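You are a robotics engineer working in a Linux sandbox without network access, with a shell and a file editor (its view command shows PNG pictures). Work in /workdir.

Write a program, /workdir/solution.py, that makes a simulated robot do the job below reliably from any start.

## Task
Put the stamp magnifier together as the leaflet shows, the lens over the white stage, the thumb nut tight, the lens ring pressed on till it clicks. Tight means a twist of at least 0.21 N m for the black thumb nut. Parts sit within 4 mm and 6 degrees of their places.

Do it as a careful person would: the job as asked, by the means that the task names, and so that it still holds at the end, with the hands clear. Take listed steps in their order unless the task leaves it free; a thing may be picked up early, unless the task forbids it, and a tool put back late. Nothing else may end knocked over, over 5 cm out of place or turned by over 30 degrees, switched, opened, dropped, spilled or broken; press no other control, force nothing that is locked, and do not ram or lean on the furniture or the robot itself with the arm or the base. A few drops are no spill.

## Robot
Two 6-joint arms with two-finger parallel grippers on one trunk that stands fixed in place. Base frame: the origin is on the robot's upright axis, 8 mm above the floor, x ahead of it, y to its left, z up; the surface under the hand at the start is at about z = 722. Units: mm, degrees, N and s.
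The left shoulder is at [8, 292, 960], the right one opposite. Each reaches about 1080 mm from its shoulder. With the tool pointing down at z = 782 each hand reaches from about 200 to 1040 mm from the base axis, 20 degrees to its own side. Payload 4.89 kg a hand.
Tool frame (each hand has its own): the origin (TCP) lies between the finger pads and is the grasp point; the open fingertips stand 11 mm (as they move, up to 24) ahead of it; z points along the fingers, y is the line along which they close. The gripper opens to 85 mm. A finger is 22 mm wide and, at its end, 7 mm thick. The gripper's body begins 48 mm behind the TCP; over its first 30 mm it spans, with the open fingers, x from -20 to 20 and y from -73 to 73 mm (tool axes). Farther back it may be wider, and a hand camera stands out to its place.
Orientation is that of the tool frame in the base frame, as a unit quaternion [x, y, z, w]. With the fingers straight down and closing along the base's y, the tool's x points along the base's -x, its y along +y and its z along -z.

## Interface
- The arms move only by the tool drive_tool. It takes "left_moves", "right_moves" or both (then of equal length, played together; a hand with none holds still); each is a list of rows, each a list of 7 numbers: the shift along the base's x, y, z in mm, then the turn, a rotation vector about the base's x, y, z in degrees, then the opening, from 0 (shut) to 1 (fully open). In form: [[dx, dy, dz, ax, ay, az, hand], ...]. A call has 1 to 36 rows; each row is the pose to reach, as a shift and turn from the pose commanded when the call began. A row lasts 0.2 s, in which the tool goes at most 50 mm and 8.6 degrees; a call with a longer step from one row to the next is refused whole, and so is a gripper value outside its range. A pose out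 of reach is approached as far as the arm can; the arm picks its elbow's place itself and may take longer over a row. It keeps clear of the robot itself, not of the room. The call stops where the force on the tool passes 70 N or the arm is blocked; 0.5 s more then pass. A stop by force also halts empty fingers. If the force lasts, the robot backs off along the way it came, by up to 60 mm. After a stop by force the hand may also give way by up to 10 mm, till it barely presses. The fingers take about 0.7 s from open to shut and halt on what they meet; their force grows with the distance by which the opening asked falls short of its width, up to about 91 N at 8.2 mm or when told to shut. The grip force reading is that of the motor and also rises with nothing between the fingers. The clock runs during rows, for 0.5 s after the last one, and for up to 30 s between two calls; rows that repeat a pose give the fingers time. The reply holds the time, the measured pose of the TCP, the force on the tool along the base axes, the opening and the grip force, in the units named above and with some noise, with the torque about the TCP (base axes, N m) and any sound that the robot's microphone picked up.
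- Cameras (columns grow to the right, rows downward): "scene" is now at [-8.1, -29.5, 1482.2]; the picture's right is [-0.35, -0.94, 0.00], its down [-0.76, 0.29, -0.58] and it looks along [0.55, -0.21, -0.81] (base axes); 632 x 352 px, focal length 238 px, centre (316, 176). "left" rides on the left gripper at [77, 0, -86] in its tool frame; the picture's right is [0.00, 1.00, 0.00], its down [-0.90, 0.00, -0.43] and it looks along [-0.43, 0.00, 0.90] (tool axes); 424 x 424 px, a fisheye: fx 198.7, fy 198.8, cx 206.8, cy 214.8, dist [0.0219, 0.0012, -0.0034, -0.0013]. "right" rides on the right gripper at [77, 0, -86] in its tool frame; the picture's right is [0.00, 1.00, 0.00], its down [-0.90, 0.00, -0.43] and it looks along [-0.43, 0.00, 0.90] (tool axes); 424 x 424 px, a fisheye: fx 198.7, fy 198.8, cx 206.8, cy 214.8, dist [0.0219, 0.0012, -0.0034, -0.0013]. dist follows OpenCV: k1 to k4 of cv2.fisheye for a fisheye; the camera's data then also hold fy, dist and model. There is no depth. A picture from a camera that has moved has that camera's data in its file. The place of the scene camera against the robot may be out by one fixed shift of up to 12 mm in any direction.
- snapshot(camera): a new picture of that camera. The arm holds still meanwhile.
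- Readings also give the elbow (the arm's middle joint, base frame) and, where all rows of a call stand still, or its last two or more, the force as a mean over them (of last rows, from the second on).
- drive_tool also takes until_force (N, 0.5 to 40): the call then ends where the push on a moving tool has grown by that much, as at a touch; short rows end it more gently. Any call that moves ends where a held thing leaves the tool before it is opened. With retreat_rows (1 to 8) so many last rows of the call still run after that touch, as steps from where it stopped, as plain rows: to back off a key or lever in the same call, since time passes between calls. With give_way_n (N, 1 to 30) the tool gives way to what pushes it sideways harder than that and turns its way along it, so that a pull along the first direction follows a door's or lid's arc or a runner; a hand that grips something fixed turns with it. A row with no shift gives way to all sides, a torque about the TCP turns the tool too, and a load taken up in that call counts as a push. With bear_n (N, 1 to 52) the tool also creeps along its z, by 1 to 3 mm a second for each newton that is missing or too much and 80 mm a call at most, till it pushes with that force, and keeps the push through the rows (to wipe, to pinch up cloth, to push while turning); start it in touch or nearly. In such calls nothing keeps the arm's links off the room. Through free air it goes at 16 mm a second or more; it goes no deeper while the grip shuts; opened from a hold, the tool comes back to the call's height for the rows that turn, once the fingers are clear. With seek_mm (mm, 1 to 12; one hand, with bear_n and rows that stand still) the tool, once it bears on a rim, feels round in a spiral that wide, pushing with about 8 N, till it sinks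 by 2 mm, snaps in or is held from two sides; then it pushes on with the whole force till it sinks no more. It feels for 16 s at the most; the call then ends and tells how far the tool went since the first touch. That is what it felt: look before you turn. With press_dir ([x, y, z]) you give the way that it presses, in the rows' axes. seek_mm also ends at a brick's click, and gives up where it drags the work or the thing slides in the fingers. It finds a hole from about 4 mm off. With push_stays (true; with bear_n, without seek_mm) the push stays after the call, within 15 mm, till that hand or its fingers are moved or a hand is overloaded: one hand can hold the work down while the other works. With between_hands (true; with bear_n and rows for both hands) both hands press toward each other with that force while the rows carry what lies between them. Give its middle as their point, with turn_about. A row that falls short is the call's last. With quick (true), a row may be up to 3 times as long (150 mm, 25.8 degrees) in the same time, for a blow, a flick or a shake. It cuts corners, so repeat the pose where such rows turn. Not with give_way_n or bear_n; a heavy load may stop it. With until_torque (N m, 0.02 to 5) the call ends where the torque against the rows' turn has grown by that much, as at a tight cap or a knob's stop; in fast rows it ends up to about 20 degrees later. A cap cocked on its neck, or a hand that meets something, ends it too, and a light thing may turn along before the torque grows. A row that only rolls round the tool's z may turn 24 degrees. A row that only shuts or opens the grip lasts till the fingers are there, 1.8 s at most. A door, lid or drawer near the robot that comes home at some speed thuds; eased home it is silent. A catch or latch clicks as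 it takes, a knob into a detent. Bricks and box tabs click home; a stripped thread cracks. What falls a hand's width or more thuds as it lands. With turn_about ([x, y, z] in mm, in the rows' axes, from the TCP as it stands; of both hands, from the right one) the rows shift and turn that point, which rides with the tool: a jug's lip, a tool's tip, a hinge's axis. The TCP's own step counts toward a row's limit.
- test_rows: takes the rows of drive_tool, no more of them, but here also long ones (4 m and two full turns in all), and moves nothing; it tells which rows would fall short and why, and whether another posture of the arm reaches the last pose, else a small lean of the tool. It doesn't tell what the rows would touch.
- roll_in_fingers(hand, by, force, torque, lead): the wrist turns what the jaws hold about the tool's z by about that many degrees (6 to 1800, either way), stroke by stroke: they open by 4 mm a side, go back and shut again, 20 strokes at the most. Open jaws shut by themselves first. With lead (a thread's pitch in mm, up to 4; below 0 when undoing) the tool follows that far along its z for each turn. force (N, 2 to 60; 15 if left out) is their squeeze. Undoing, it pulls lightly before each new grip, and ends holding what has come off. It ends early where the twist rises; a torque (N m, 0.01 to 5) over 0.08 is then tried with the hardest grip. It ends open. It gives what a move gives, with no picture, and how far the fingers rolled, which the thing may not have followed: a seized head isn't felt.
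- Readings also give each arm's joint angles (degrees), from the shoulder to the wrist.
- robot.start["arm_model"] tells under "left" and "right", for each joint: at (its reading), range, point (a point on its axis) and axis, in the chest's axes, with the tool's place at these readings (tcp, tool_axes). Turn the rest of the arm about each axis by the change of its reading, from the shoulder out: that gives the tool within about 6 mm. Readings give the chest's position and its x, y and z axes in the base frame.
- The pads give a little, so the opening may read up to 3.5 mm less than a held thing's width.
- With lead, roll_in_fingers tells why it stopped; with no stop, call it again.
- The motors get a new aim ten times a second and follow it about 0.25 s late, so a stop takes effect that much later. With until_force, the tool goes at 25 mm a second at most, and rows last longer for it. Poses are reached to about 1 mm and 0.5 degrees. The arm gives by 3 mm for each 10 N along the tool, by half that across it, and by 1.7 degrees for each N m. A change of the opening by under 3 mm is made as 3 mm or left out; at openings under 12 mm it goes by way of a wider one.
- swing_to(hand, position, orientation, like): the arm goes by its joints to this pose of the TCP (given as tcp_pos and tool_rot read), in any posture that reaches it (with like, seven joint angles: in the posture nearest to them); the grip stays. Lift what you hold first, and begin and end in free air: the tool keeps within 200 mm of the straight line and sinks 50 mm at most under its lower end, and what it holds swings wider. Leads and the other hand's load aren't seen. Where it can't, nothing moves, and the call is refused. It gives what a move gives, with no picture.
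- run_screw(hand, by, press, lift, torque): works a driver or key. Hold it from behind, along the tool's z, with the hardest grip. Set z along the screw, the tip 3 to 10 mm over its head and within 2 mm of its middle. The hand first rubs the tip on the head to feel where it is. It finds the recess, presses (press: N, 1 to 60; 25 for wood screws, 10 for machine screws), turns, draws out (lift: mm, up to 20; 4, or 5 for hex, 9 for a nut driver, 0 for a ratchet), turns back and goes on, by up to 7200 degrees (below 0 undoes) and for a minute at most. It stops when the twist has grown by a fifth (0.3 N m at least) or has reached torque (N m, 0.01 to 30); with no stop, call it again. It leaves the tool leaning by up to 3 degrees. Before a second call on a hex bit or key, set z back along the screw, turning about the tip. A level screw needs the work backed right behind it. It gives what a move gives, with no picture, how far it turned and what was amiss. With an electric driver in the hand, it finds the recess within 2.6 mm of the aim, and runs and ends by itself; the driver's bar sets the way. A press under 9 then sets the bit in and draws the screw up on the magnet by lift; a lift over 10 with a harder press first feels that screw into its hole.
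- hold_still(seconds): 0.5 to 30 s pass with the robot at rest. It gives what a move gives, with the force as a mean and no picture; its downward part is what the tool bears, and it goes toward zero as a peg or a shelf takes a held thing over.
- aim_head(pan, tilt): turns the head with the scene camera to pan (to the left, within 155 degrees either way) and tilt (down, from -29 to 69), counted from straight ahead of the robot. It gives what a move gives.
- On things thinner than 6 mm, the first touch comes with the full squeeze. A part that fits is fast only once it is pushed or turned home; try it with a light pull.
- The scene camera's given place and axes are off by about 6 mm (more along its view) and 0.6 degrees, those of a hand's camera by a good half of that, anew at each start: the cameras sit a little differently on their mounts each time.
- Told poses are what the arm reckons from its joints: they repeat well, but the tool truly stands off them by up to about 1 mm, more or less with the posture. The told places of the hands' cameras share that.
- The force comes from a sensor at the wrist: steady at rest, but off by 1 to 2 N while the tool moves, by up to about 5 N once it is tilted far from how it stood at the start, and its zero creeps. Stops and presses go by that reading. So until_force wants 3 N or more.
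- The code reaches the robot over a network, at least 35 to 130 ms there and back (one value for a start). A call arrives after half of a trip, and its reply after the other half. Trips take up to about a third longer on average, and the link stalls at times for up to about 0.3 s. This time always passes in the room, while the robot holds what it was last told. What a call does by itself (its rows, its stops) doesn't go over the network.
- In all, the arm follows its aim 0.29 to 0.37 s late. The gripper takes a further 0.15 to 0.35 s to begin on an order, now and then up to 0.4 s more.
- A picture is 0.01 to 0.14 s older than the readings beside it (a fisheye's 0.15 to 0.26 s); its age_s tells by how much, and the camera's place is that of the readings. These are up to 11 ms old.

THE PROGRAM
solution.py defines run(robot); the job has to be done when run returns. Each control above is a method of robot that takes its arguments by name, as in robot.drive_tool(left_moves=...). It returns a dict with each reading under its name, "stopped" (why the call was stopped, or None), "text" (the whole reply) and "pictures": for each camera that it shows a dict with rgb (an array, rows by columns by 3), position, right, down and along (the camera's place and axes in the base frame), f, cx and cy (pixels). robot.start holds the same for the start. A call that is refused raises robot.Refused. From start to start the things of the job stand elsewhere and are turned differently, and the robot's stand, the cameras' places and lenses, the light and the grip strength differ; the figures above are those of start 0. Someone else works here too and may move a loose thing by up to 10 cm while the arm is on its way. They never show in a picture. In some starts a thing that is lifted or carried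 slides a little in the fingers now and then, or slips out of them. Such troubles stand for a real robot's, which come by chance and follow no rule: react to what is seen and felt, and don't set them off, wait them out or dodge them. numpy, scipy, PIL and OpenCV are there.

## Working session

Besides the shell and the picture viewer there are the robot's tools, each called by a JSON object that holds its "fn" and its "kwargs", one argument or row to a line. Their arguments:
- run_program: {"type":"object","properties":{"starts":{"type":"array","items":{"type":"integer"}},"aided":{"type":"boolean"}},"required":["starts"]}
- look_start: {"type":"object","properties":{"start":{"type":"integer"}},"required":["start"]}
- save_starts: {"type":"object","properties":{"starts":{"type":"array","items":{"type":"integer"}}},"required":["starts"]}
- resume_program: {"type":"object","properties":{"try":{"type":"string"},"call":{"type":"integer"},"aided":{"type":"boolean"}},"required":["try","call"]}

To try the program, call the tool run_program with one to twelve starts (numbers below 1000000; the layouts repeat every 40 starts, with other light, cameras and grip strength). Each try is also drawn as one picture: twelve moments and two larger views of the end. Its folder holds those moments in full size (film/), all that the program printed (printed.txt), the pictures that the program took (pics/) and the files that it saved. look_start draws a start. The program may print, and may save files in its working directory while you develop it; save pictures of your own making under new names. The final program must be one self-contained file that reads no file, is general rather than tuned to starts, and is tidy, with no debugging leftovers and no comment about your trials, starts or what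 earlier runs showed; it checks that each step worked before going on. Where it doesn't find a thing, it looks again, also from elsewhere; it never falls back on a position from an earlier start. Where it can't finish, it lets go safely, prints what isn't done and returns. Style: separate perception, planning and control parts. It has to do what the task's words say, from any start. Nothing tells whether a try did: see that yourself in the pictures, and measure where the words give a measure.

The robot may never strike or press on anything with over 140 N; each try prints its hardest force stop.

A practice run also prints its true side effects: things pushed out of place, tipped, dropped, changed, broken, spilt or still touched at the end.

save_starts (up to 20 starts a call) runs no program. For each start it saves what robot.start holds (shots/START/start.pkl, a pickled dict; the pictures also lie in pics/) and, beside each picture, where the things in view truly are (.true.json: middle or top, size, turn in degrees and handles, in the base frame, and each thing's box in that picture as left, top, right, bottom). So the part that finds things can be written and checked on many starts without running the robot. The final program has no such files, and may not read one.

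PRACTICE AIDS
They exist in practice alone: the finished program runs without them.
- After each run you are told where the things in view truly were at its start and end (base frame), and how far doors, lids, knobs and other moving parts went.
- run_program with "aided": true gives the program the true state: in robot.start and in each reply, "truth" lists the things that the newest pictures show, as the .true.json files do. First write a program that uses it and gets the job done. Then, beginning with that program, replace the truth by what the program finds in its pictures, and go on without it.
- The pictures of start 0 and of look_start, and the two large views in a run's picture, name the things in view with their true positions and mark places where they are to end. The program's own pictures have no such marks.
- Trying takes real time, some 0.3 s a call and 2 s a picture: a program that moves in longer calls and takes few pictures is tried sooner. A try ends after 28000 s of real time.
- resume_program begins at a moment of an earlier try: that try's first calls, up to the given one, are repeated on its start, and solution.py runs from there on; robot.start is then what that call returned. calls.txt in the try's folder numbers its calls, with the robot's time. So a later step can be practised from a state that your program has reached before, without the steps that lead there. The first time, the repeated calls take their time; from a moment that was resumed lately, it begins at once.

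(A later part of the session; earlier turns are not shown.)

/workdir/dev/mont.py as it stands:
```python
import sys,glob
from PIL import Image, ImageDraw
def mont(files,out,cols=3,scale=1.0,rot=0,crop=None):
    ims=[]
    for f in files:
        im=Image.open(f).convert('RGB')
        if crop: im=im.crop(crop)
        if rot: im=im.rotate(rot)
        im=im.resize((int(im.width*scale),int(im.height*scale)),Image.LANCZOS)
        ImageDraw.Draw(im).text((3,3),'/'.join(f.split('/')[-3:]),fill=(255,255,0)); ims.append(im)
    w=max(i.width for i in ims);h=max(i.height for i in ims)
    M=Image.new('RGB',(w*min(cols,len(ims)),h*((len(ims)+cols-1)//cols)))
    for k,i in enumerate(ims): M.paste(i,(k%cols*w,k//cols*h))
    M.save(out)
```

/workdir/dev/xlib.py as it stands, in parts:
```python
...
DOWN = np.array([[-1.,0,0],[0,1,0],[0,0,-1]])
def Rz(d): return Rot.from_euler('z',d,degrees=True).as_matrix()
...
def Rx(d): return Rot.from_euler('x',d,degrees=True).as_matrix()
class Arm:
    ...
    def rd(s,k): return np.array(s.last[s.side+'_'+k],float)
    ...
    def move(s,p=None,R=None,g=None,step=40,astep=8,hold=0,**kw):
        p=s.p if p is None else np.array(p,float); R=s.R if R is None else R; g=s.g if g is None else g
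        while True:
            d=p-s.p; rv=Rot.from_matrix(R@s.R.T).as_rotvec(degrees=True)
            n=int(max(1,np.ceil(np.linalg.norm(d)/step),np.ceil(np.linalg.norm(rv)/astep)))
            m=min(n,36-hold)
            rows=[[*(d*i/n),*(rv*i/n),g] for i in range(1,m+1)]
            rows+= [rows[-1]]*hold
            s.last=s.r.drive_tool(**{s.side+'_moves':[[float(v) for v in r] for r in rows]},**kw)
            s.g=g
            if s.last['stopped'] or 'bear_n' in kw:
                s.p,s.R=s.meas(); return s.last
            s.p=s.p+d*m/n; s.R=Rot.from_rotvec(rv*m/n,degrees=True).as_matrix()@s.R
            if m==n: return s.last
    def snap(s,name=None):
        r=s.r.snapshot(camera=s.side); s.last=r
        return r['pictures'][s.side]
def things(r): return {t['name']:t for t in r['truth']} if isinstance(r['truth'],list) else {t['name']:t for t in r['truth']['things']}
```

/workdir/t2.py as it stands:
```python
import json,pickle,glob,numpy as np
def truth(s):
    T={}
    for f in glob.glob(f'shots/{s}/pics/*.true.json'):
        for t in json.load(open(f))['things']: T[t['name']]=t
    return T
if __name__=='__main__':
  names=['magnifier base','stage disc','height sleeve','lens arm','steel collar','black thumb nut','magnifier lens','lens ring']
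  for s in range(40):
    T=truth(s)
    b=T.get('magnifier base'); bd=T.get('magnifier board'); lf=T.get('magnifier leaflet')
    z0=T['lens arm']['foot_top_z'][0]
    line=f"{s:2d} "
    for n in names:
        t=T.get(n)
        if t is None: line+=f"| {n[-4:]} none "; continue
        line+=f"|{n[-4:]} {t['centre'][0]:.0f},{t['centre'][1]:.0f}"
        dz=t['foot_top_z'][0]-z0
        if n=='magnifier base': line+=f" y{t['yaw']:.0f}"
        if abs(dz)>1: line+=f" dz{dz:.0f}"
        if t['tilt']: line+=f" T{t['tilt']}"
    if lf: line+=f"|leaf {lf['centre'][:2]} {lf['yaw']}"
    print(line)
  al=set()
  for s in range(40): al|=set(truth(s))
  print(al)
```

{"fn": "run_program", "kwargs": {
  "starts": [0],
  "aided": true
}}

```text
start 0: the program ran to its end; ended at 17 s after 14 calls; force stops 0; side effects: none; picture: runs/005_start0/film.png
truly, at the start (base frame, mm): stage disc middle [406.0, -233.0, 742.0], turned -17.0 degrees; height sleeve middle [512.0, 62.0, 763.0], turned 18.0 degrees; lens arm middle [605.0, 28.0, 744.0], turned -49.0 degrees; steel collar middle [428.0, -292.0, 739.0], turned 52.0 degrees; magnifier lens middle [622.0, -224.0, 741.0], turned 83.0 degrees; black thumb nut middle [357.0, -316.0, 729.0], turned -101.0 degrees; lens ring middle [601.0, -310.0, 743.0], turned 157.0 degrees; postage printer print key middle [742.0, -509.0, 852.0], slid to -0.0 (shut 0.0, open 3.0); numbering press knob middle [452.0, -685.0, 797.0], turned to -0.0 degrees (shut 0.0, open 18.0); sleeve heat sealer bar middle [853.0, 192.0, 818.0], turned to -0.0 degrees (shut 0.0, open 24.0); picture postcard middle [957.0, -73.0, 1030.0], turned -97.0 degrees; magnifier board middle [538.0, -116.0, 735.0], turned -97.0 degrees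; magnifier leaflet middle [786.0, -199.0, 854.0], turned -103.0 degrees; magnifier base middle [496.0, -111.0, 787.0], turned -97.0 degrees; postage printer middle [755.0, -511.0, 784.0], turned -97.0 degrees; numbering press middle [456.0, -685.0, 765.0], turned -97.0 degrees
truly, at the end (base frame, mm): stage disc middle [406.0, -233.0, 742.0], turned -17.0 degrees; height sleeve middle [512.0, 62.0, 763.0], turned 18.0 degrees; lens arm middle [605.0, 28.0, 744.0], turned -49.0 degrees; steel collar middle [428.0, -292.0, 739.0], turned 52.0 degrees; magnifier lens middle [622.0, -224.0, 741.0], turned 83.0 degrees; black thumb nut middle [357.0, -316.0, 729.0], turned -101.0 degrees; lens ring middle [601.0, -310.0, 743.0], turned 157.0 degrees; postage printer print key middle [742.0, -509.0, 852.0], slid to -0.0 (shut 0.0, open 3.0); library seal press lever middle [574.0, 459.0, 855.0], turned to -0.0 degrees (shut 0.0, open 26.0); postage printer middle [755.0, -511.0, 784.0], turned -97.0 degrees; picture postcard middle [916.0, -400.0, 1030.0], turned -97.0 degrees; library seal press seal die middle [601.0, 456.0, 781.0], slid to -0.0 (shut 0.0, open 16.0); picture postcard middle [905.0, -490.0, 1165.0], turned -97.0 degrees; magnifier leaflet middle [786.0, -199.0, 854.0], turned -103.0 degrees; picture postcard middle [926.0, -321.0, 1165.0], turned -97.0 degrees; library seal press middle [601.0, 456.0, 772.0], turned -97.0 degrees
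truly, parts that move: postage printer print key slides from 0 (shut) to 3 (open) mm: -0 at the start, -0 to -0 on the way, -0 at the end; numbering press knob turns from 0 (shut) to 18 (open) degrees: -0 at the start, -0 to -0 on the way, -0 at the end; sleeve heat sealer bar turns from 0 (shut) to 24 (open) degrees: -0 at the start, -0 to -0 on the way, -0 at the end; library seal press lever turns from 0 (shut) to 26 (open) degrees: -0 at the start, -0 to -0 on the way, -0 at the end; library seal press seal die slides from 0 (shut) to 16 (open) mm: -0 at the start, -0 to -0 on the way, -0 at the end
None None
None [563.1, -496.9, 1025.6] [-24.3, 1.4, 0.0, 106.4, 109.4, 89.4, -23.0] [0.0, -0.1, 0.6] [71.9, -417.9, 1385.2] None
None [587.2, -476.4, 1021.4] [-21.3, 3.4, 0.0, 105.7, 112.9, 88.9, -18.7] [0.1, 0.0, 0.3] [86.0, -423.1, 1383.9] None
None [611.1, -455.7, 1016.2] [-18.2, 5.9, 0.0, 104.4, 115.9, 89.0, -14.5] [-0.6, -0.3, 0.6] [103.1, -427.1, 1383.0] None
None [635.5, -435.0, 1012.1] [-15.3, 8.3, 0.0, 103.0, 119.3, 89.1, -10.3] [0.0, -0.5, 0.2] [121.0, -429.0, 1381.0] None
stopped in row 3 (right hand): the arm was blocked (hand on something outside); the commanded pose is now the measured one [645.8, -415.3, 1004.2] [-13.1, 9.3, 0.0, 103.9, 123.2, 89.3, -6.5] [0.0, -0.4, 0.1] [127.9, -429.0, 1379.0] 44 N
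```

```bash
cd /workdir && python3 -c "
import sys,glob; sys.path.insert(0,'dev')
from mont import mont
f=sorted(glob.glob('runs/005_start0/pics/0*scene.png'))[1:]
mont(f,'pics/a.png',2,1.2,0)
"
```

```text
(no output)
```

View /workdir/pics/a.png

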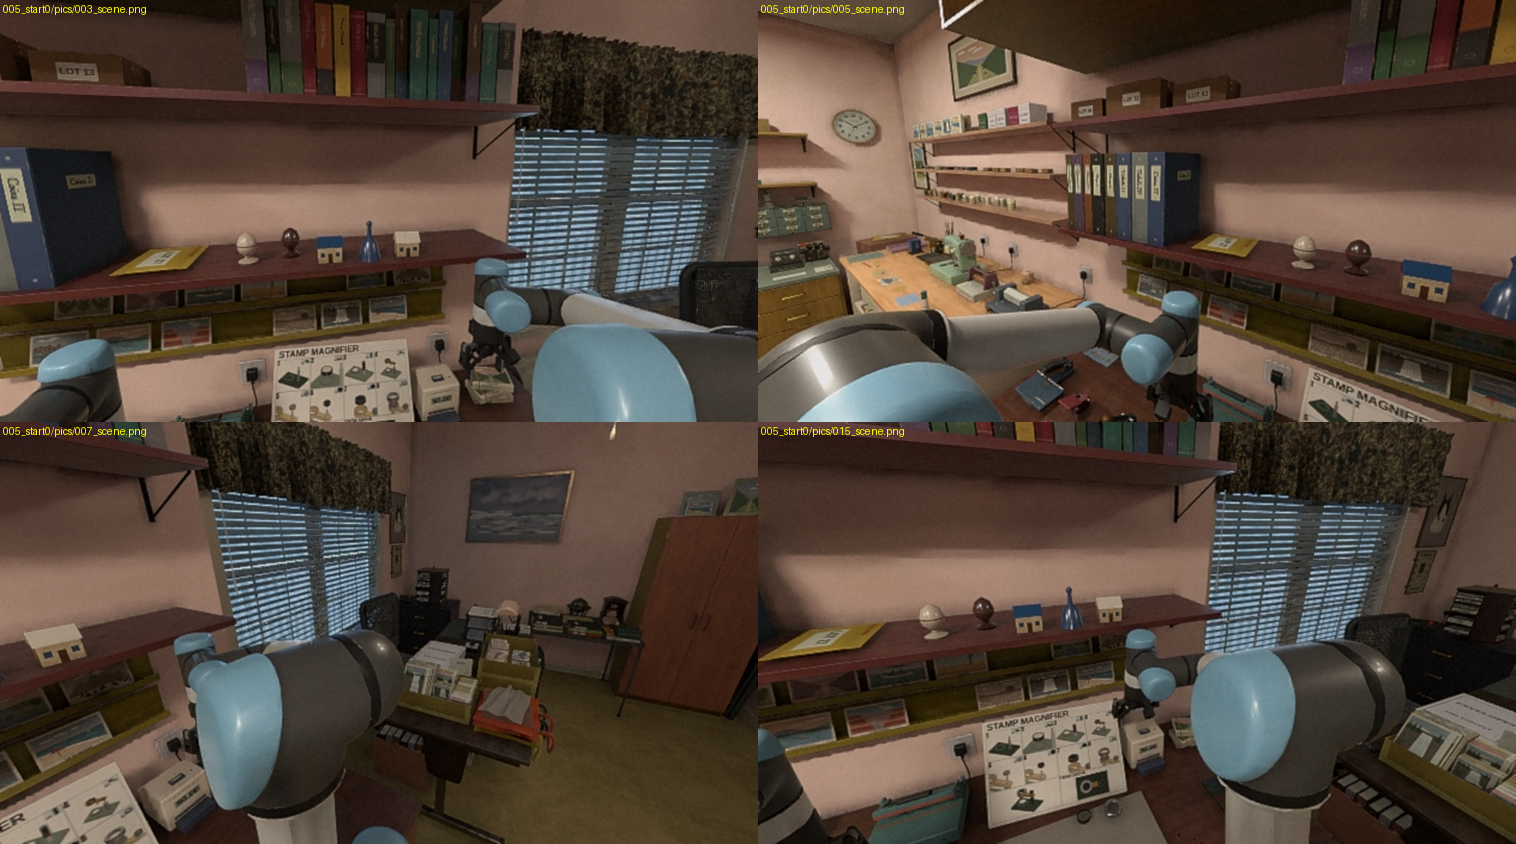

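```bash
cd /workdir
cat > dev/x3.py <<'E'
def tip(w): return 11+np.sqrt(57.15**2-(w/2-5)**2)-43.1
def run(robot):
    T=things(robot.start); print(T['stage disc'])
    L=Arm(robot,'left'); R=Arm(robot,'right')
    L.move([450,250,930]); R.move([450,-300,930])
    for n,a,b,sg in (('black thumb nut',R,L,1),('steel collar',R,L,1),('stage disc',R,L,1),('magnifier lens',R,L,1),('lens ring',R,L,1),('height sleeve',L,R,-1),('lens arm',L,R,-1)):
        t=T[n]; c=np.array(t['centre']); foot,top=t['foot_top_z']; w=t['size'][0]; G=DOWN
        if n=='lens arm':
            w=20; G=Rz(t['yaw'])@DOWN; c=c+Rz(t['yaw'])@np.array([15,0,0])
        if n=='height sleeve': foot+=38
        if n in('steel collar','stage disc'): G=Rz(-70)@DOWN
        z=foot+tip(w)+3
        a.move([c[0],c[1],900],G,(w+16)/85)
        a.move([c[0],c[1],z+20]); a.snap(); r=a.move([c[0],c[1],z],step=10); a.snap()
        r=a.move(g=(w-4)/85,hold=2); print(n,r['stopped'],a.rd('opening'),a.rd('grip_force'),a.rd('force'),a.rd('tcp_pos')-a.p)
        a.move([c[0],c[1],900]); a.snap()
        P=np.array([420,-100,900.])
        b.move(P+[0,sg*200,40],Rz(sg*90)@DOWN)
        for ang,off in ((90,[0,95,-25]),(45,[0,125,-15])):
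            S=Rx(sg*ang)@Rz(sg*90)@DOWN
            S=Rx(sg*ang)@Rz(-sg*90)@DOWN if False else S
            if ang==45: continue
            r=a.move(P-S@np.array([0,0,20]),S); print(r['stopped'],a.rd('tcp_pos')-a.p)
            r=b.move(P+np.array(off)*[1,sg,1],hold=1); print(r['stopped'],b.rd('tcp_pos')-b.p); b.snap()
            V=Rx(-sg*30)@Rz(sg*90)@DOWN
            cam=P+np.array([0,sg*45,45]); 
            r=b.move(cam-V@np.array([77,0,-86]),V,hold=1); print(r['stopped'],b.rd('tcp_pos')-b.p); b.snap()
            V=Rx(-sg*70)@Rz(sg*90)@DOWN
            cam=P+np.array([0,sg*90,5]); 
            r=b.move(cam-V@np.array([77,0,-86]),V,hold=1); print(r['stopped'],b.rd('tcp_pos')-b.p); b.snap()
        b.move(P+[0,sg*320,40],Rz(sg*90)@DOWN)
        a.move([c[0],c[1],900],G); a.move([c[0],c[1],z+10]); a.move([c[0],c[1],z+0.5],step=5)
        a.move(g=(w+16)/85,hold=2); a.move([c[0],c[1],900])
        if n=='lens ring': a.move([450,-400,930])
E
cat dev/xlib.py dev/x3.py > solution.py
```

```text
(no output)
```

{"fn": "run_program", "kwargs": {
  "starts": [0],
  "aided": true
}}

```text
start 0: the program ran to its end; ended at 226 s after 157 calls; force stops 0; side effects: none; picture: runs/006_start0/film.png
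truly, at the start (base frame, mm): stage disc middle [406.0, -233.0, 742.0], turned -17.0 degrees; height sleeve middle [512.0, 62.0, 763.0], turned 18.0 degrees; lens arm middle [605.0, 28.0, 744.0], turned -49.0 degrees; steel collar middle [428.0, -292.0, 739.0], turned 52.0 degrees; magnifier lens middle [622.0, -224.0, 741.0], turned 83.0 degrees; black thumb nut middle [357.0, -316.0, 729.0], turned -101.0 degrees; lens ring middle [601.0, -310.0, 743.0], turned 157.0 degrees; postage printer print key middle [742.0, -509.0, 852.0], slid to -0.0 (shut 0.0, open 3.0); numbering press knob middle [452.0, -685.0, 797.0], turned to -0.0 degrees (shut 0.0, open 18.0); sleeve heat sealer bar middle [853.0, 192.0, 818.0], turned to -0.0 degrees (shut 0.0, open 24.0); picture postcard middle [957.0, -73.0, 1030.0], turned -97.0 degrees; magnifier board middle [538.0, -116.0, 735.0], turned -97.0 degrees; magnifier leaflet middle [786.0, -199.0, 854.0], turned -103.0 degrees; magnifier base middle [496.0, -111.0, 787.0], turned -97.0 degrees; postage printer middle [755.0, -511.0, 784.0], turned -97.0 degrees; numbering press middle [456.0, -685.0, 765.0], turned -97.0 degrees
truly, at the end (base frame, mm): stage disc middle [405.0, -234.0, 740.0], turned -21.0 degrees; height sleeve middle [512.0, 62.0, 763.0], turned 16.0 degrees; lens arm middle [611.0, 25.0, 744.0], turned -42.0 degrees; steel collar middle [432.0, -293.0, 739.0], turned 53.0 degrees; magnifier lens middle [626.0, -224.0, 742.0], turned 84.0 degrees; black thumb nut middle [293.0, -436.0, 729.0], turned -143.0 degrees; lens ring middle [577.0, -309.0, 743.0], turned 157.0 degrees; magnifier board middle [541.0, -116.0, 735.0], turned -97.0 degrees; magnifier base middle [499.0, -111.0, 787.0], turned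 -97.0 degrees; numbering press knob middle [452.0, -685.0, 797.0], turned to -0.0 degrees (shut 0.0, open 18.0); sleeve heat sealer bar middle [853.0, 192.0, 818.0], turned to -0.0 degrees (shut 0.0, open 24.0); sleeve heat sealer middle [843.0, 194.0, 760.0], turned -97.0 degrees; numbering press middle [456.0, -685.0, 765.0], turned -97.0 degrees; magnifier leaflet middle [862.0, -214.0, 855.0], turned -97.0 degrees; postage printer print key middle [742.0, -509.0, 852.0], slid to -0.0 (shut 0.0, open 3.0); sleeve heat sealer plug middle [985.0, 75.0, 852.0], turned -97.0 degrees
truly, parts that move: postage printer print key slides from 0 (shut) to 3 (open) mm: -0 at the start, -0 to -0 on the way, -0 at the end; numbering press knob turns from 0 (shut) to 18 (open) degrees: -0 at the start, -0 to -0 on the way, -0 at the end; sleeve heat sealer bar turns from 0 (shut) to 24 (open) degrees: -0 at the start, -0 to -0 on the way, -0 at the end; library seal press lever turns from 0 (shut) to 26 (open) degrees: -0 at the start, -0 to -0 on the way, -0 at the end; library seal press seal die slides from 0 (shut) to 16 (open) mm: -0 at the start, -0 to -0 on the way, -0 at the end
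{'name': 'stage disc', 'centre': [406.0, -233.0, 742.0], 'size': [45.0, 45.0, 14.0], 'yaw': -17.0, 'tilt': 0, 'foot_top_z': [735.0, 749.0]}
black thumb nut None 25.7 25.9 [-0.3 -0.1  0.9] [-0.8        -0.5         0.61270019]
None [ -35.1 -107.6    0.2]
None [ 0.1 -0.2  0. ]
None [-0.1         0.41604391 -0.32181527]
None [0.2        0.57801435 0.27006413]
steel collar None 16.8 0.0 [ 1.9 -0.6  0.5] [ -35.4        -107.8           0.21527006]
None [ -35.4 -108.2    0.9]
None [0.1 0.1 0.1]
None [ 0.          0.01604391 -0.52181527]
None [ 0.4         0.07801435 -0.32993587]
stage disc None 41.0 0.0 [-0.6  0.7  3.7] [ -36.1        -107.            1.09528973]
None [ -34.8 -108.3    0.3]
None [ 0.2 -0.4 -0.6]
None [-0.3         0.31604391 -0.02181527]
None [ 0.6        -0.12198565 -0.12993587]
magnifier lens None 37.1 0.1 [ 7.6  8.3 36.4] [ -29.6        -104.1          10.99206875]
stopped in row 6 (right hand): the arm was blocked (hand on something outside); the commanded pose is now the measured one [0. 0. 0.]
None [ 0.  -0.2  0.2]
None [ 0.3        -0.58395609  0.27818473]
None [0.1        0.07801435 0.67006413]
lens ring None 50.7 0.2 [0.3 0.  0.3] [0.1        0.2        0.26551133]
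None [0.2 0.5 0.2]
None [ 0.3 -0.4  0.3]
None [ 0.4        -0.18395609  0.87818473]
None [ 0.2        -0.22198565  0.87006413]
height sleeve None 20.3 24.5 [ 0.6 -0.4  0. ] [ 0.3        -0.3         0.91527006]
None [-0.6 -0.1  0.6]
None [-0.3  0.6  0.2]
None [0.2        0.08395609 0.47818473]
None [0.         0.12198565 0.07006413]
lens arm None 20.7 43.8 [-0.1 -0.3 -0.1] [-0.14088543  0.3206437   0.86914281]
None [-0.2  0.   0. ]
None [-0.4  0.4  0.4]
None [0.         0.38395609 0.57818473]
None [0.4        0.42198565 0.87006413]
```

```bash
cd /workdir && python3 -c "
import sys,glob; sys.path.insert(0,'dev')
from mont import mont
f=sorted(glob.glob('runs/006_start0/pics/*.png'))[3:]
print(len(f))
mont(f[0:3]+f[24:30]+f[31:36]+f[36:42],'pics/a.png',4,0.9,0)
"
```

```text
42
```

View /workdir/pics/a.png

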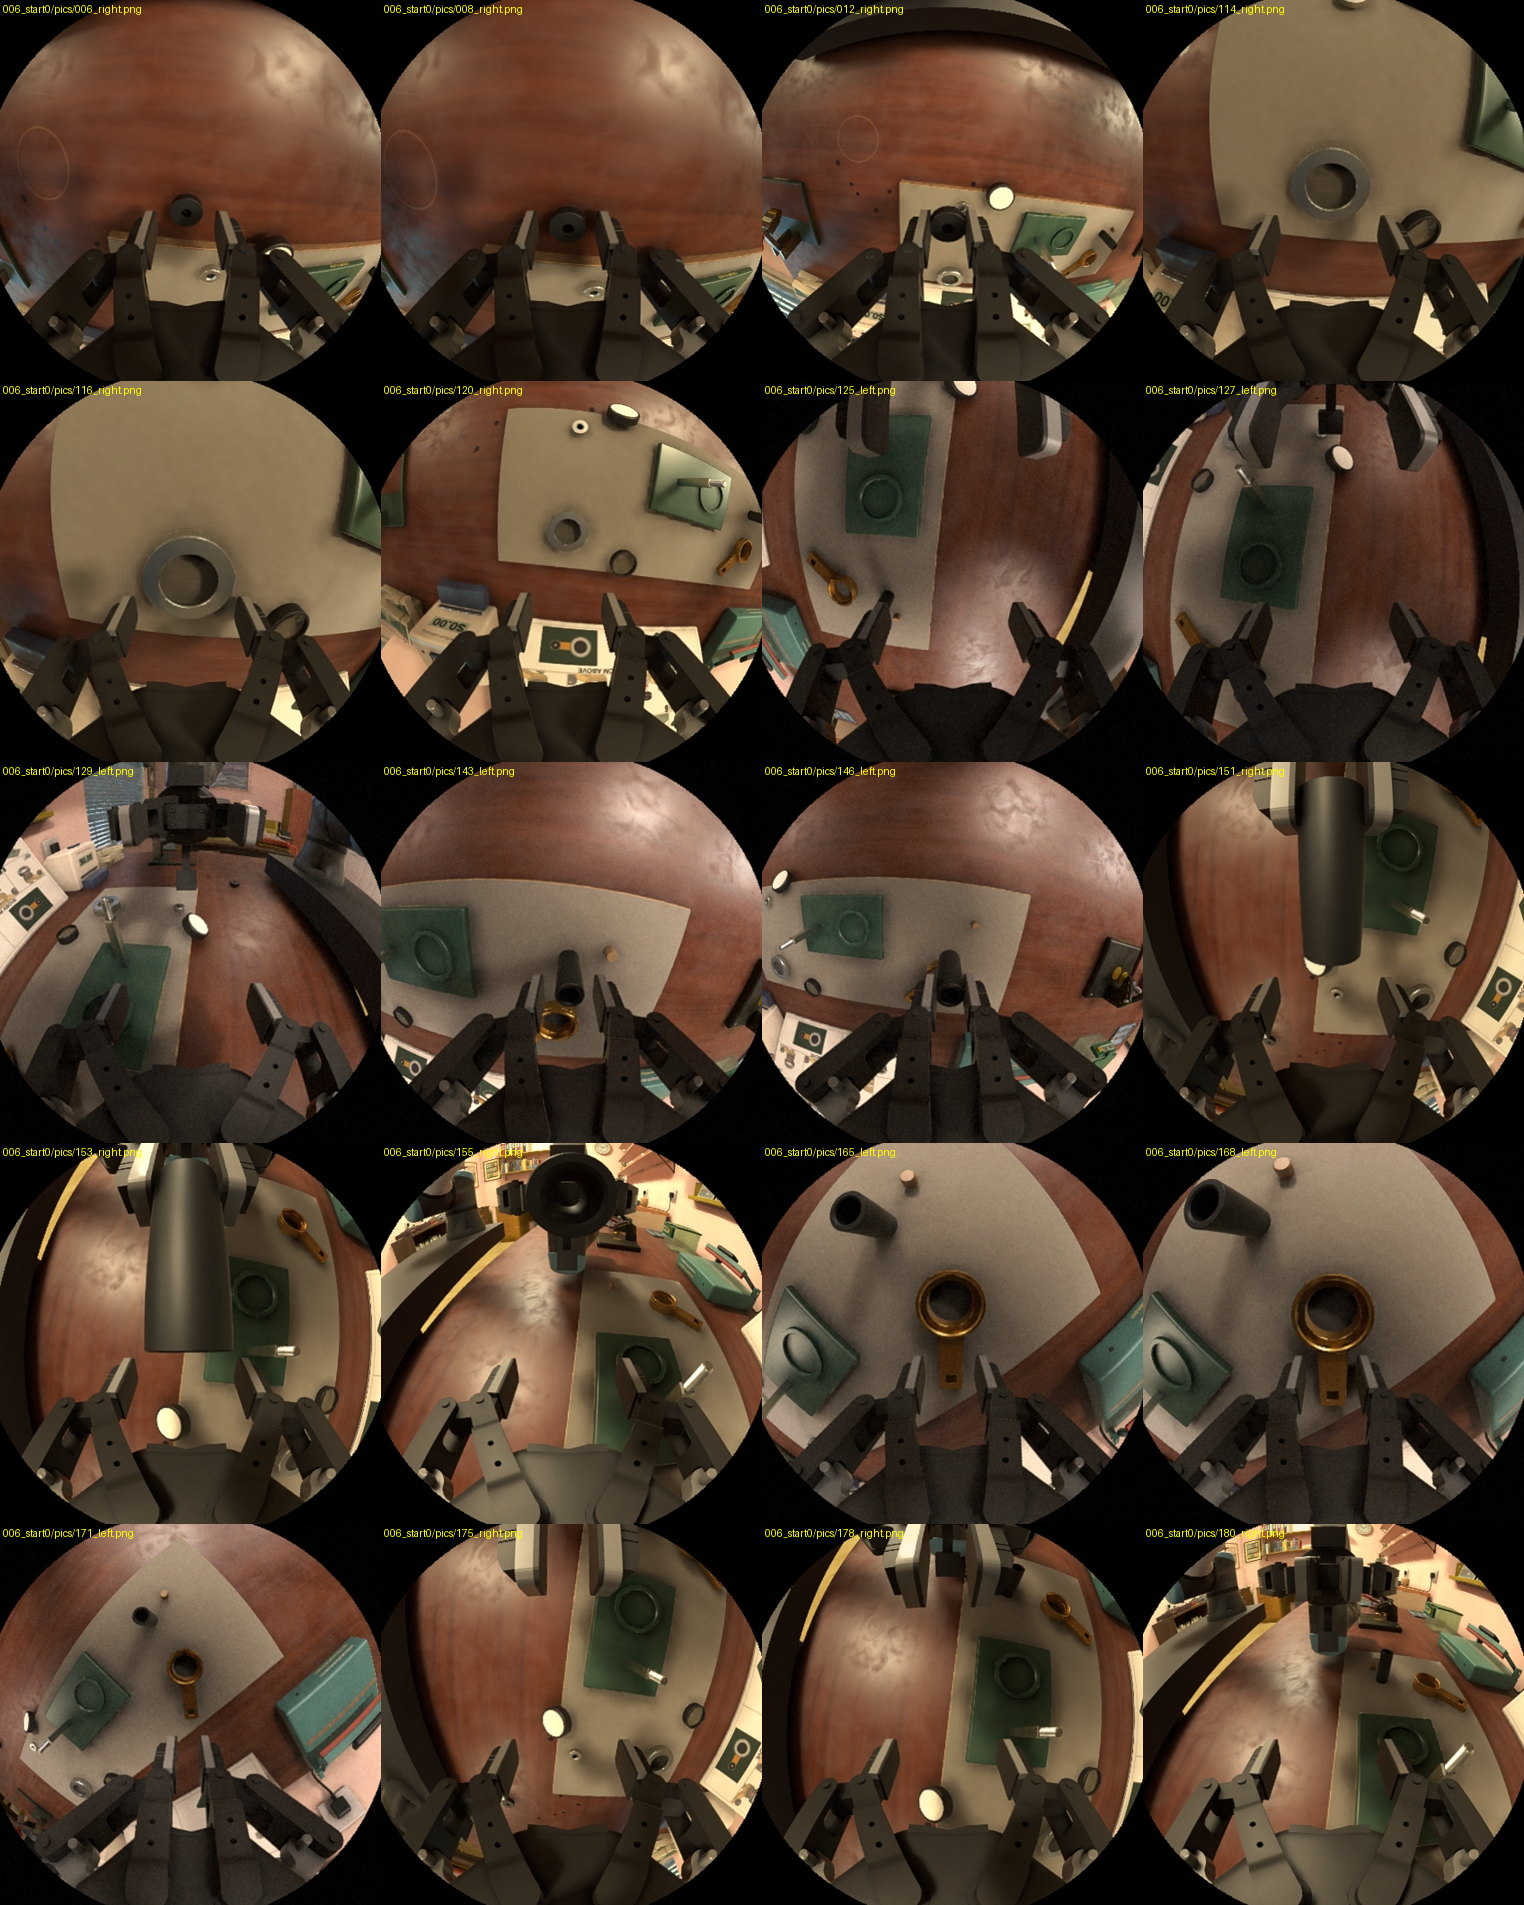

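```bash
cd /workdir && python3 - <<'E'
s=open('dev/xlib.py').read()
s=s.replace("""            if s.last['stopped'] or 'bear_n' in kw:
""","""            ex=extra(s.last)
            if ex: print('   >>',s.side,ex)
            if s.last['stopped'] or 'bear_n' in kw or 'commanded pose' in s.last['text']:
""")
s=s.replace("""            if m==n: return s.last
""","""            if np.linalg.norm(s.rd('tcp_pos')-s.p)>25:
                print(s.last['text']); raise RuntimeError('short')
            if m==n: return s.last
""")
s+='''
def extra(r):
    return [l for l in r['text'].split('\\n') if not l.startswith(('time','left_','right_','chest','head pan','left joints','right joints','hardest','stops so','truth','pictures'))]
def tip(w): return 11+np.sqrt(57.15**2-(w/2-5)**2)-43.1
'''
open('dev/xlib.py','w').write(s)
E
cat > dev/x3.py <<'E'
def run(robot):
    T=things(robot.start)
    L=Arm(robot,'left'); R=Arm(robot,'right')
    L.move([450,250,930]); R.move([450,-300,930])
    for n,a,b,sg in (('black thumb nut',R,L,1),('steel collar',R,L,1),('stage disc',R,L,1),('magnifier lens',R,L,1),('lens ring',R,L,1),('height sleeve',L,R,-1),('lens arm',L,R,-1)):
        t=T[n]; c=np.array(t['centre']); foot,top=t['foot_top_z']; w=t['size'][0]; G=DOWN
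        a.move([c[0],c[1],900],G); a.snap(); t=things(a.last).get(n,t); c=np.array(t['centre']); print(t)
        if n=='lens arm':
            w=49; G=Rz(t['yaw'])@DOWN; c=c+Rz(t['yaw'])@np.array([-27,0,0]); foot+=5
        if n=='height sleeve': foot+=38
        if n in('steel collar','stage disc'): G=Rz(-70)@DOWN
        z=foot+tip(w)+2
        a.move([c[0],c[1],900],G,(w+16)/85)
        a.move([c[0],c[1],z+20]); r=a.move([c[0],c[1],z],step=10); a.snap()
        r=a.move(g=(w-5)/85,hold=2); print(n,r['stopped'],a.rd('opening'),a.rd('grip_force'),a.rd('force'),a.rd('tcp_pos')-a.p)
        a.move([c[0],c[1],950],hold=2); print(a.rd('opening'),a.rd('grip_force'),a.rd('force')); a.snap()
        P=np.array([450,sg*100,960.])
        b.move(P+[0,sg*200,0],Rz(sg*90)@DOWN)
        S=Rx(sg*90)@Rz(sg*90)@DOWN
        r=a.move(P-S@np.array([0,0,20]),S)
        if n=='height sleeve': P=P+[0,sg*35,0]
        for tl,off in ((0,[0,12,60]),(30,[0,45,45]),(70,[0,80,8])):
            V=Rx(-sg*tl)@Rz(sg*90)@DOWN
            cam=P+np.array(off)*[1,sg,1]
            r=b.move(cam-V@np.array([77,0,-86]),V,hold=1); b.snap()
        b.move(P+[0,sg*220,0],Rz(sg*90)@DOWN)
        a.move([c[0],c[1],950],G); a.move([c[0],c[1],z+10]); a.move([c[0],c[1],z+0.5],step=5)
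        a.move(g=(w+16)/85,hold=2); a.move([c[0],c[1],900])
        if n=='lens ring': a.move([450,-400,930])
E
cat dev/xlib.py dev/x3.py > solution.py
```

```text
(no output)
```

{"fn": "run_program", "kwargs": {
  "starts": [0],
  "aided": true
}}

```text
start 0: the program ran to its end; ended at 244 s after 164 calls; force stops 0; side effects: none; picture: runs/007_start0/film.png
truly, at the start (base frame, mm): stage disc middle [406.0, -233.0, 742.0], turned -17.0 degrees; height sleeve middle [512.0, 62.0, 763.0], turned 18.0 degrees; lens arm middle [605.0, 28.0, 744.0], turned -49.0 degrees; steel collar middle [428.0, -292.0, 739.0], turned 52.0 degrees; magnifier lens middle [622.0, -224.0, 741.0], turned 83.0 degrees; black thumb nut middle [357.0, -316.0, 729.0], turned -101.0 degrees; lens ring middle [601.0, -310.0, 743.0], turned 157.0 degrees; postage printer print key middle [742.0, -509.0, 852.0], slid to -0.0 (shut 0.0, open 3.0); numbering press knob middle [452.0, -685.0, 797.0], turned to -0.0 degrees (shut 0.0, open 18.0); sleeve heat sealer bar middle [853.0, 192.0, 818.0], turned to -0.0 degrees (shut 0.0, open 24.0); picture postcard middle [957.0, -73.0, 1030.0], turned -97.0 degrees; magnifier board middle [538.0, -116.0, 735.0], turned -97.0 degrees; magnifier leaflet middle [786.0, -199.0, 854.0], turned -103.0 degrees; magnifier base middle [496.0, -111.0, 787.0], turned -97.0 degrees; postage printer middle [755.0, -511.0, 784.0], turned -97.0 degrees; numbering press middle [456.0, -685.0, 765.0], turned -97.0 degrees
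truly, at the end (base frame, mm): stage disc middle [397.0, -227.0, 738.0], turned -17.0 degrees; height sleeve middle [512.0, 62.0, 763.0], turned 18.0 degrees; lens arm middle [605.0, 29.0, 744.0], turned -48.0 degrees; steel collar middle [428.0, -292.0, 739.0], turned 52.0 degrees; magnifier lens middle [621.0, -224.0, 742.0], turned 79.0 degrees; black thumb nut middle [357.0, -316.0, 729.0], turned -103.0 degrees; lens ring middle [600.0, -310.0, 743.0], turned 149.0 degrees; magnifier base middle [496.0, -111.0, 787.0], turned -97.0 degrees; magnifier board middle [538.0, -116.0, 735.0], turned -97.0 degrees; sleeve heat sealer bar middle [853.0, 192.0, 818.0], turned to -0.0 degrees (shut 0.0, open 24.0); magnifier leaflet middle [786.0, -199.0, 854.0], turned -103.0 degrees; sleeve heat sealer middle [843.0, 194.0, 760.0], turned -97.0 degrees; postage printer print key middle [742.0, -509.0, 852.0], slid to -0.0 (shut 0.0, open 3.0); sleeve heat sealer plug middle [985.0, 75.0, 852.0], turned -97.0 degrees; numbering press knob middle [452.0, -685.0, 797.0], turned to -0.0 degrees (shut 0.0, open 18.0); sleeve heat sealer cord middle [957.0, 92.0, 753.0]
truly, parts that move: postage printer print key slides from 0 (shut) to 3 (open) mm: -0 at the start, -0 to -0 on the way, -0 at the end; numbering press knob turns from 0 (shut) to 18 (open) degrees: -0 at the start, -0 to -0 on the way, -0 at the end; sleeve heat sealer bar turns from 0 (shut) to 24 (open) degrees: -0 at the start, -0 to -0 on the way, -0 at the end; library seal press lever turns from 0 (shut) to 26 (open) degrees: -0 at the start, -0 to -0 on the way, -0 at the end; library seal press seal die slides from 0 (shut) to 16 (open) mm: -0 at the start, -0 to -0 on the way, -0 at the end; hole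 punch lever turns from 0 (shut) to 20 (open) degrees: -0 at the start, -0 to -0 on the way, -0 at the end; coin counting bank zero key slides from 0 (shut) to 3 (open) mm: -0 at the start, -0 to -0 on the way, -0 at the end
{'name': 'black thumb nut', 'centre': [357.0, -316.0, 729.0], 'size': [26.0, 26.0, 14.0], 'yaw': -101.0, 'tilt': 0, 'foot_top_z': [722.0, 736.0]}
black thumb nut None 25.7 34.8 [0.2 0.1 0.4] [-0.9         0.4         0.21270019]
25.7 35.1 [ 0.3 -0.1 -0.1]
{'name': 'steel collar', 'centre': [428.0, -292.0, 739.0], 'size': [21.0, 21.0, 8.0], 'yaw': 52.0, 'tilt': 0, 'foot_top_z': [735.0, 743.0]}
steel collar None 20.3 34.2 [-0.1 -0.3  0.6] [-0.9        -0.3         0.71527006]
20.3 34.0 [ 0.1  0.  -0.1]
{'name': 'stage disc', 'centre': [406.0, -233.0, 742.0], 'size': [45.0, 45.0, 14.0], 'yaw': -17.0, 'tilt': 0, 'foot_top_z': [735.0, 749.0]}
stage disc None 44.5 34.9 [ 0.3 -0.1  0.2] [-0.2        -0.2        -0.20471027]
44.1 33.5 [ 0.2  0.  -0.1]
{'name': 'magnifier lens', 'centre': [622.0, -224.0, 741.0], 'size': [41.0, 41.0, 13.0], 'yaw': 83.0, 'tilt': 0, 'foot_top_z': [735.0, 748.0]}
magnifier lens None 41.0 35.1 [ 0.3 -0.1  0.4] [-0.7        -0.1         0.09206875]
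41.0 35.6 [ 0.  -0.2  0.5]
{'name': 'lens ring', 'centre': [601.0, -310.0, 743.0], 'size': [55.0, 55.0, 16.0], 'yaw': 157.0, 'tilt': 0, 'foot_top_z': [735.0, 751.0]}
lens ring None 55.4 43.5 [-0.2  0.2  0.6] [-0.3        -0.2         0.16551133]
55.4 43.6 [ 0.3 -0.3 -0.3]
{'name': 'height sleeve', 'centre': [512.0, 62.0, 763.0], 'size': [21.0, 21.0, 56.0], 'yaw': 18.0, 'tilt': 0, 'foot_top_z': [735.0, 791.0]}
height sleeve None 19.9 34.9 [ 0.4 -1.3  0.8] [-0.4         0.2         0.01527006]
19.9 34.9 [ 0.3  0.  -0.2]
{'name': 'lens arm', 'centre': [605.0, 28.0, 744.0], 'size': [104.0, 49.0, 19.0], 'yaw': -49.0, 'tilt': 0, 'foot_top_z': [735.0, 754.0]}
lens arm None 48.8 44.3 [-1.   1.   1.2] [ 0.11359378 -0.07715867 -0.12031739]
48.8 44.7 [-0.5 -1.3 -2.3]
```

```bash
cd /workdir && python3 -c "
import sys,glob; sys.path.insert(0,'dev')
from mont import mont
from PIL import Image
import numpy as np
f=sorted(glob.glob('runs/007_start0/pics/*.png'))[3:]
print(len(f))
g=[f[6*i+j] for i in range(7) for j in (3,4,5)]
mont(g[:9],'pics/a.png',3,1.8,0,(70,0,340,240))
mont(g[9:],'pics/b.png',3,1.6,0,(60,0,350,250))
for n in 'ab':
    a=np.array(Image.open(f'pics/{n}.png'))/255.
    Image.fromarray((a**0.6*255).astype('uint8')).save(f'pics/{n}.png')
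"
```

```text
42
```

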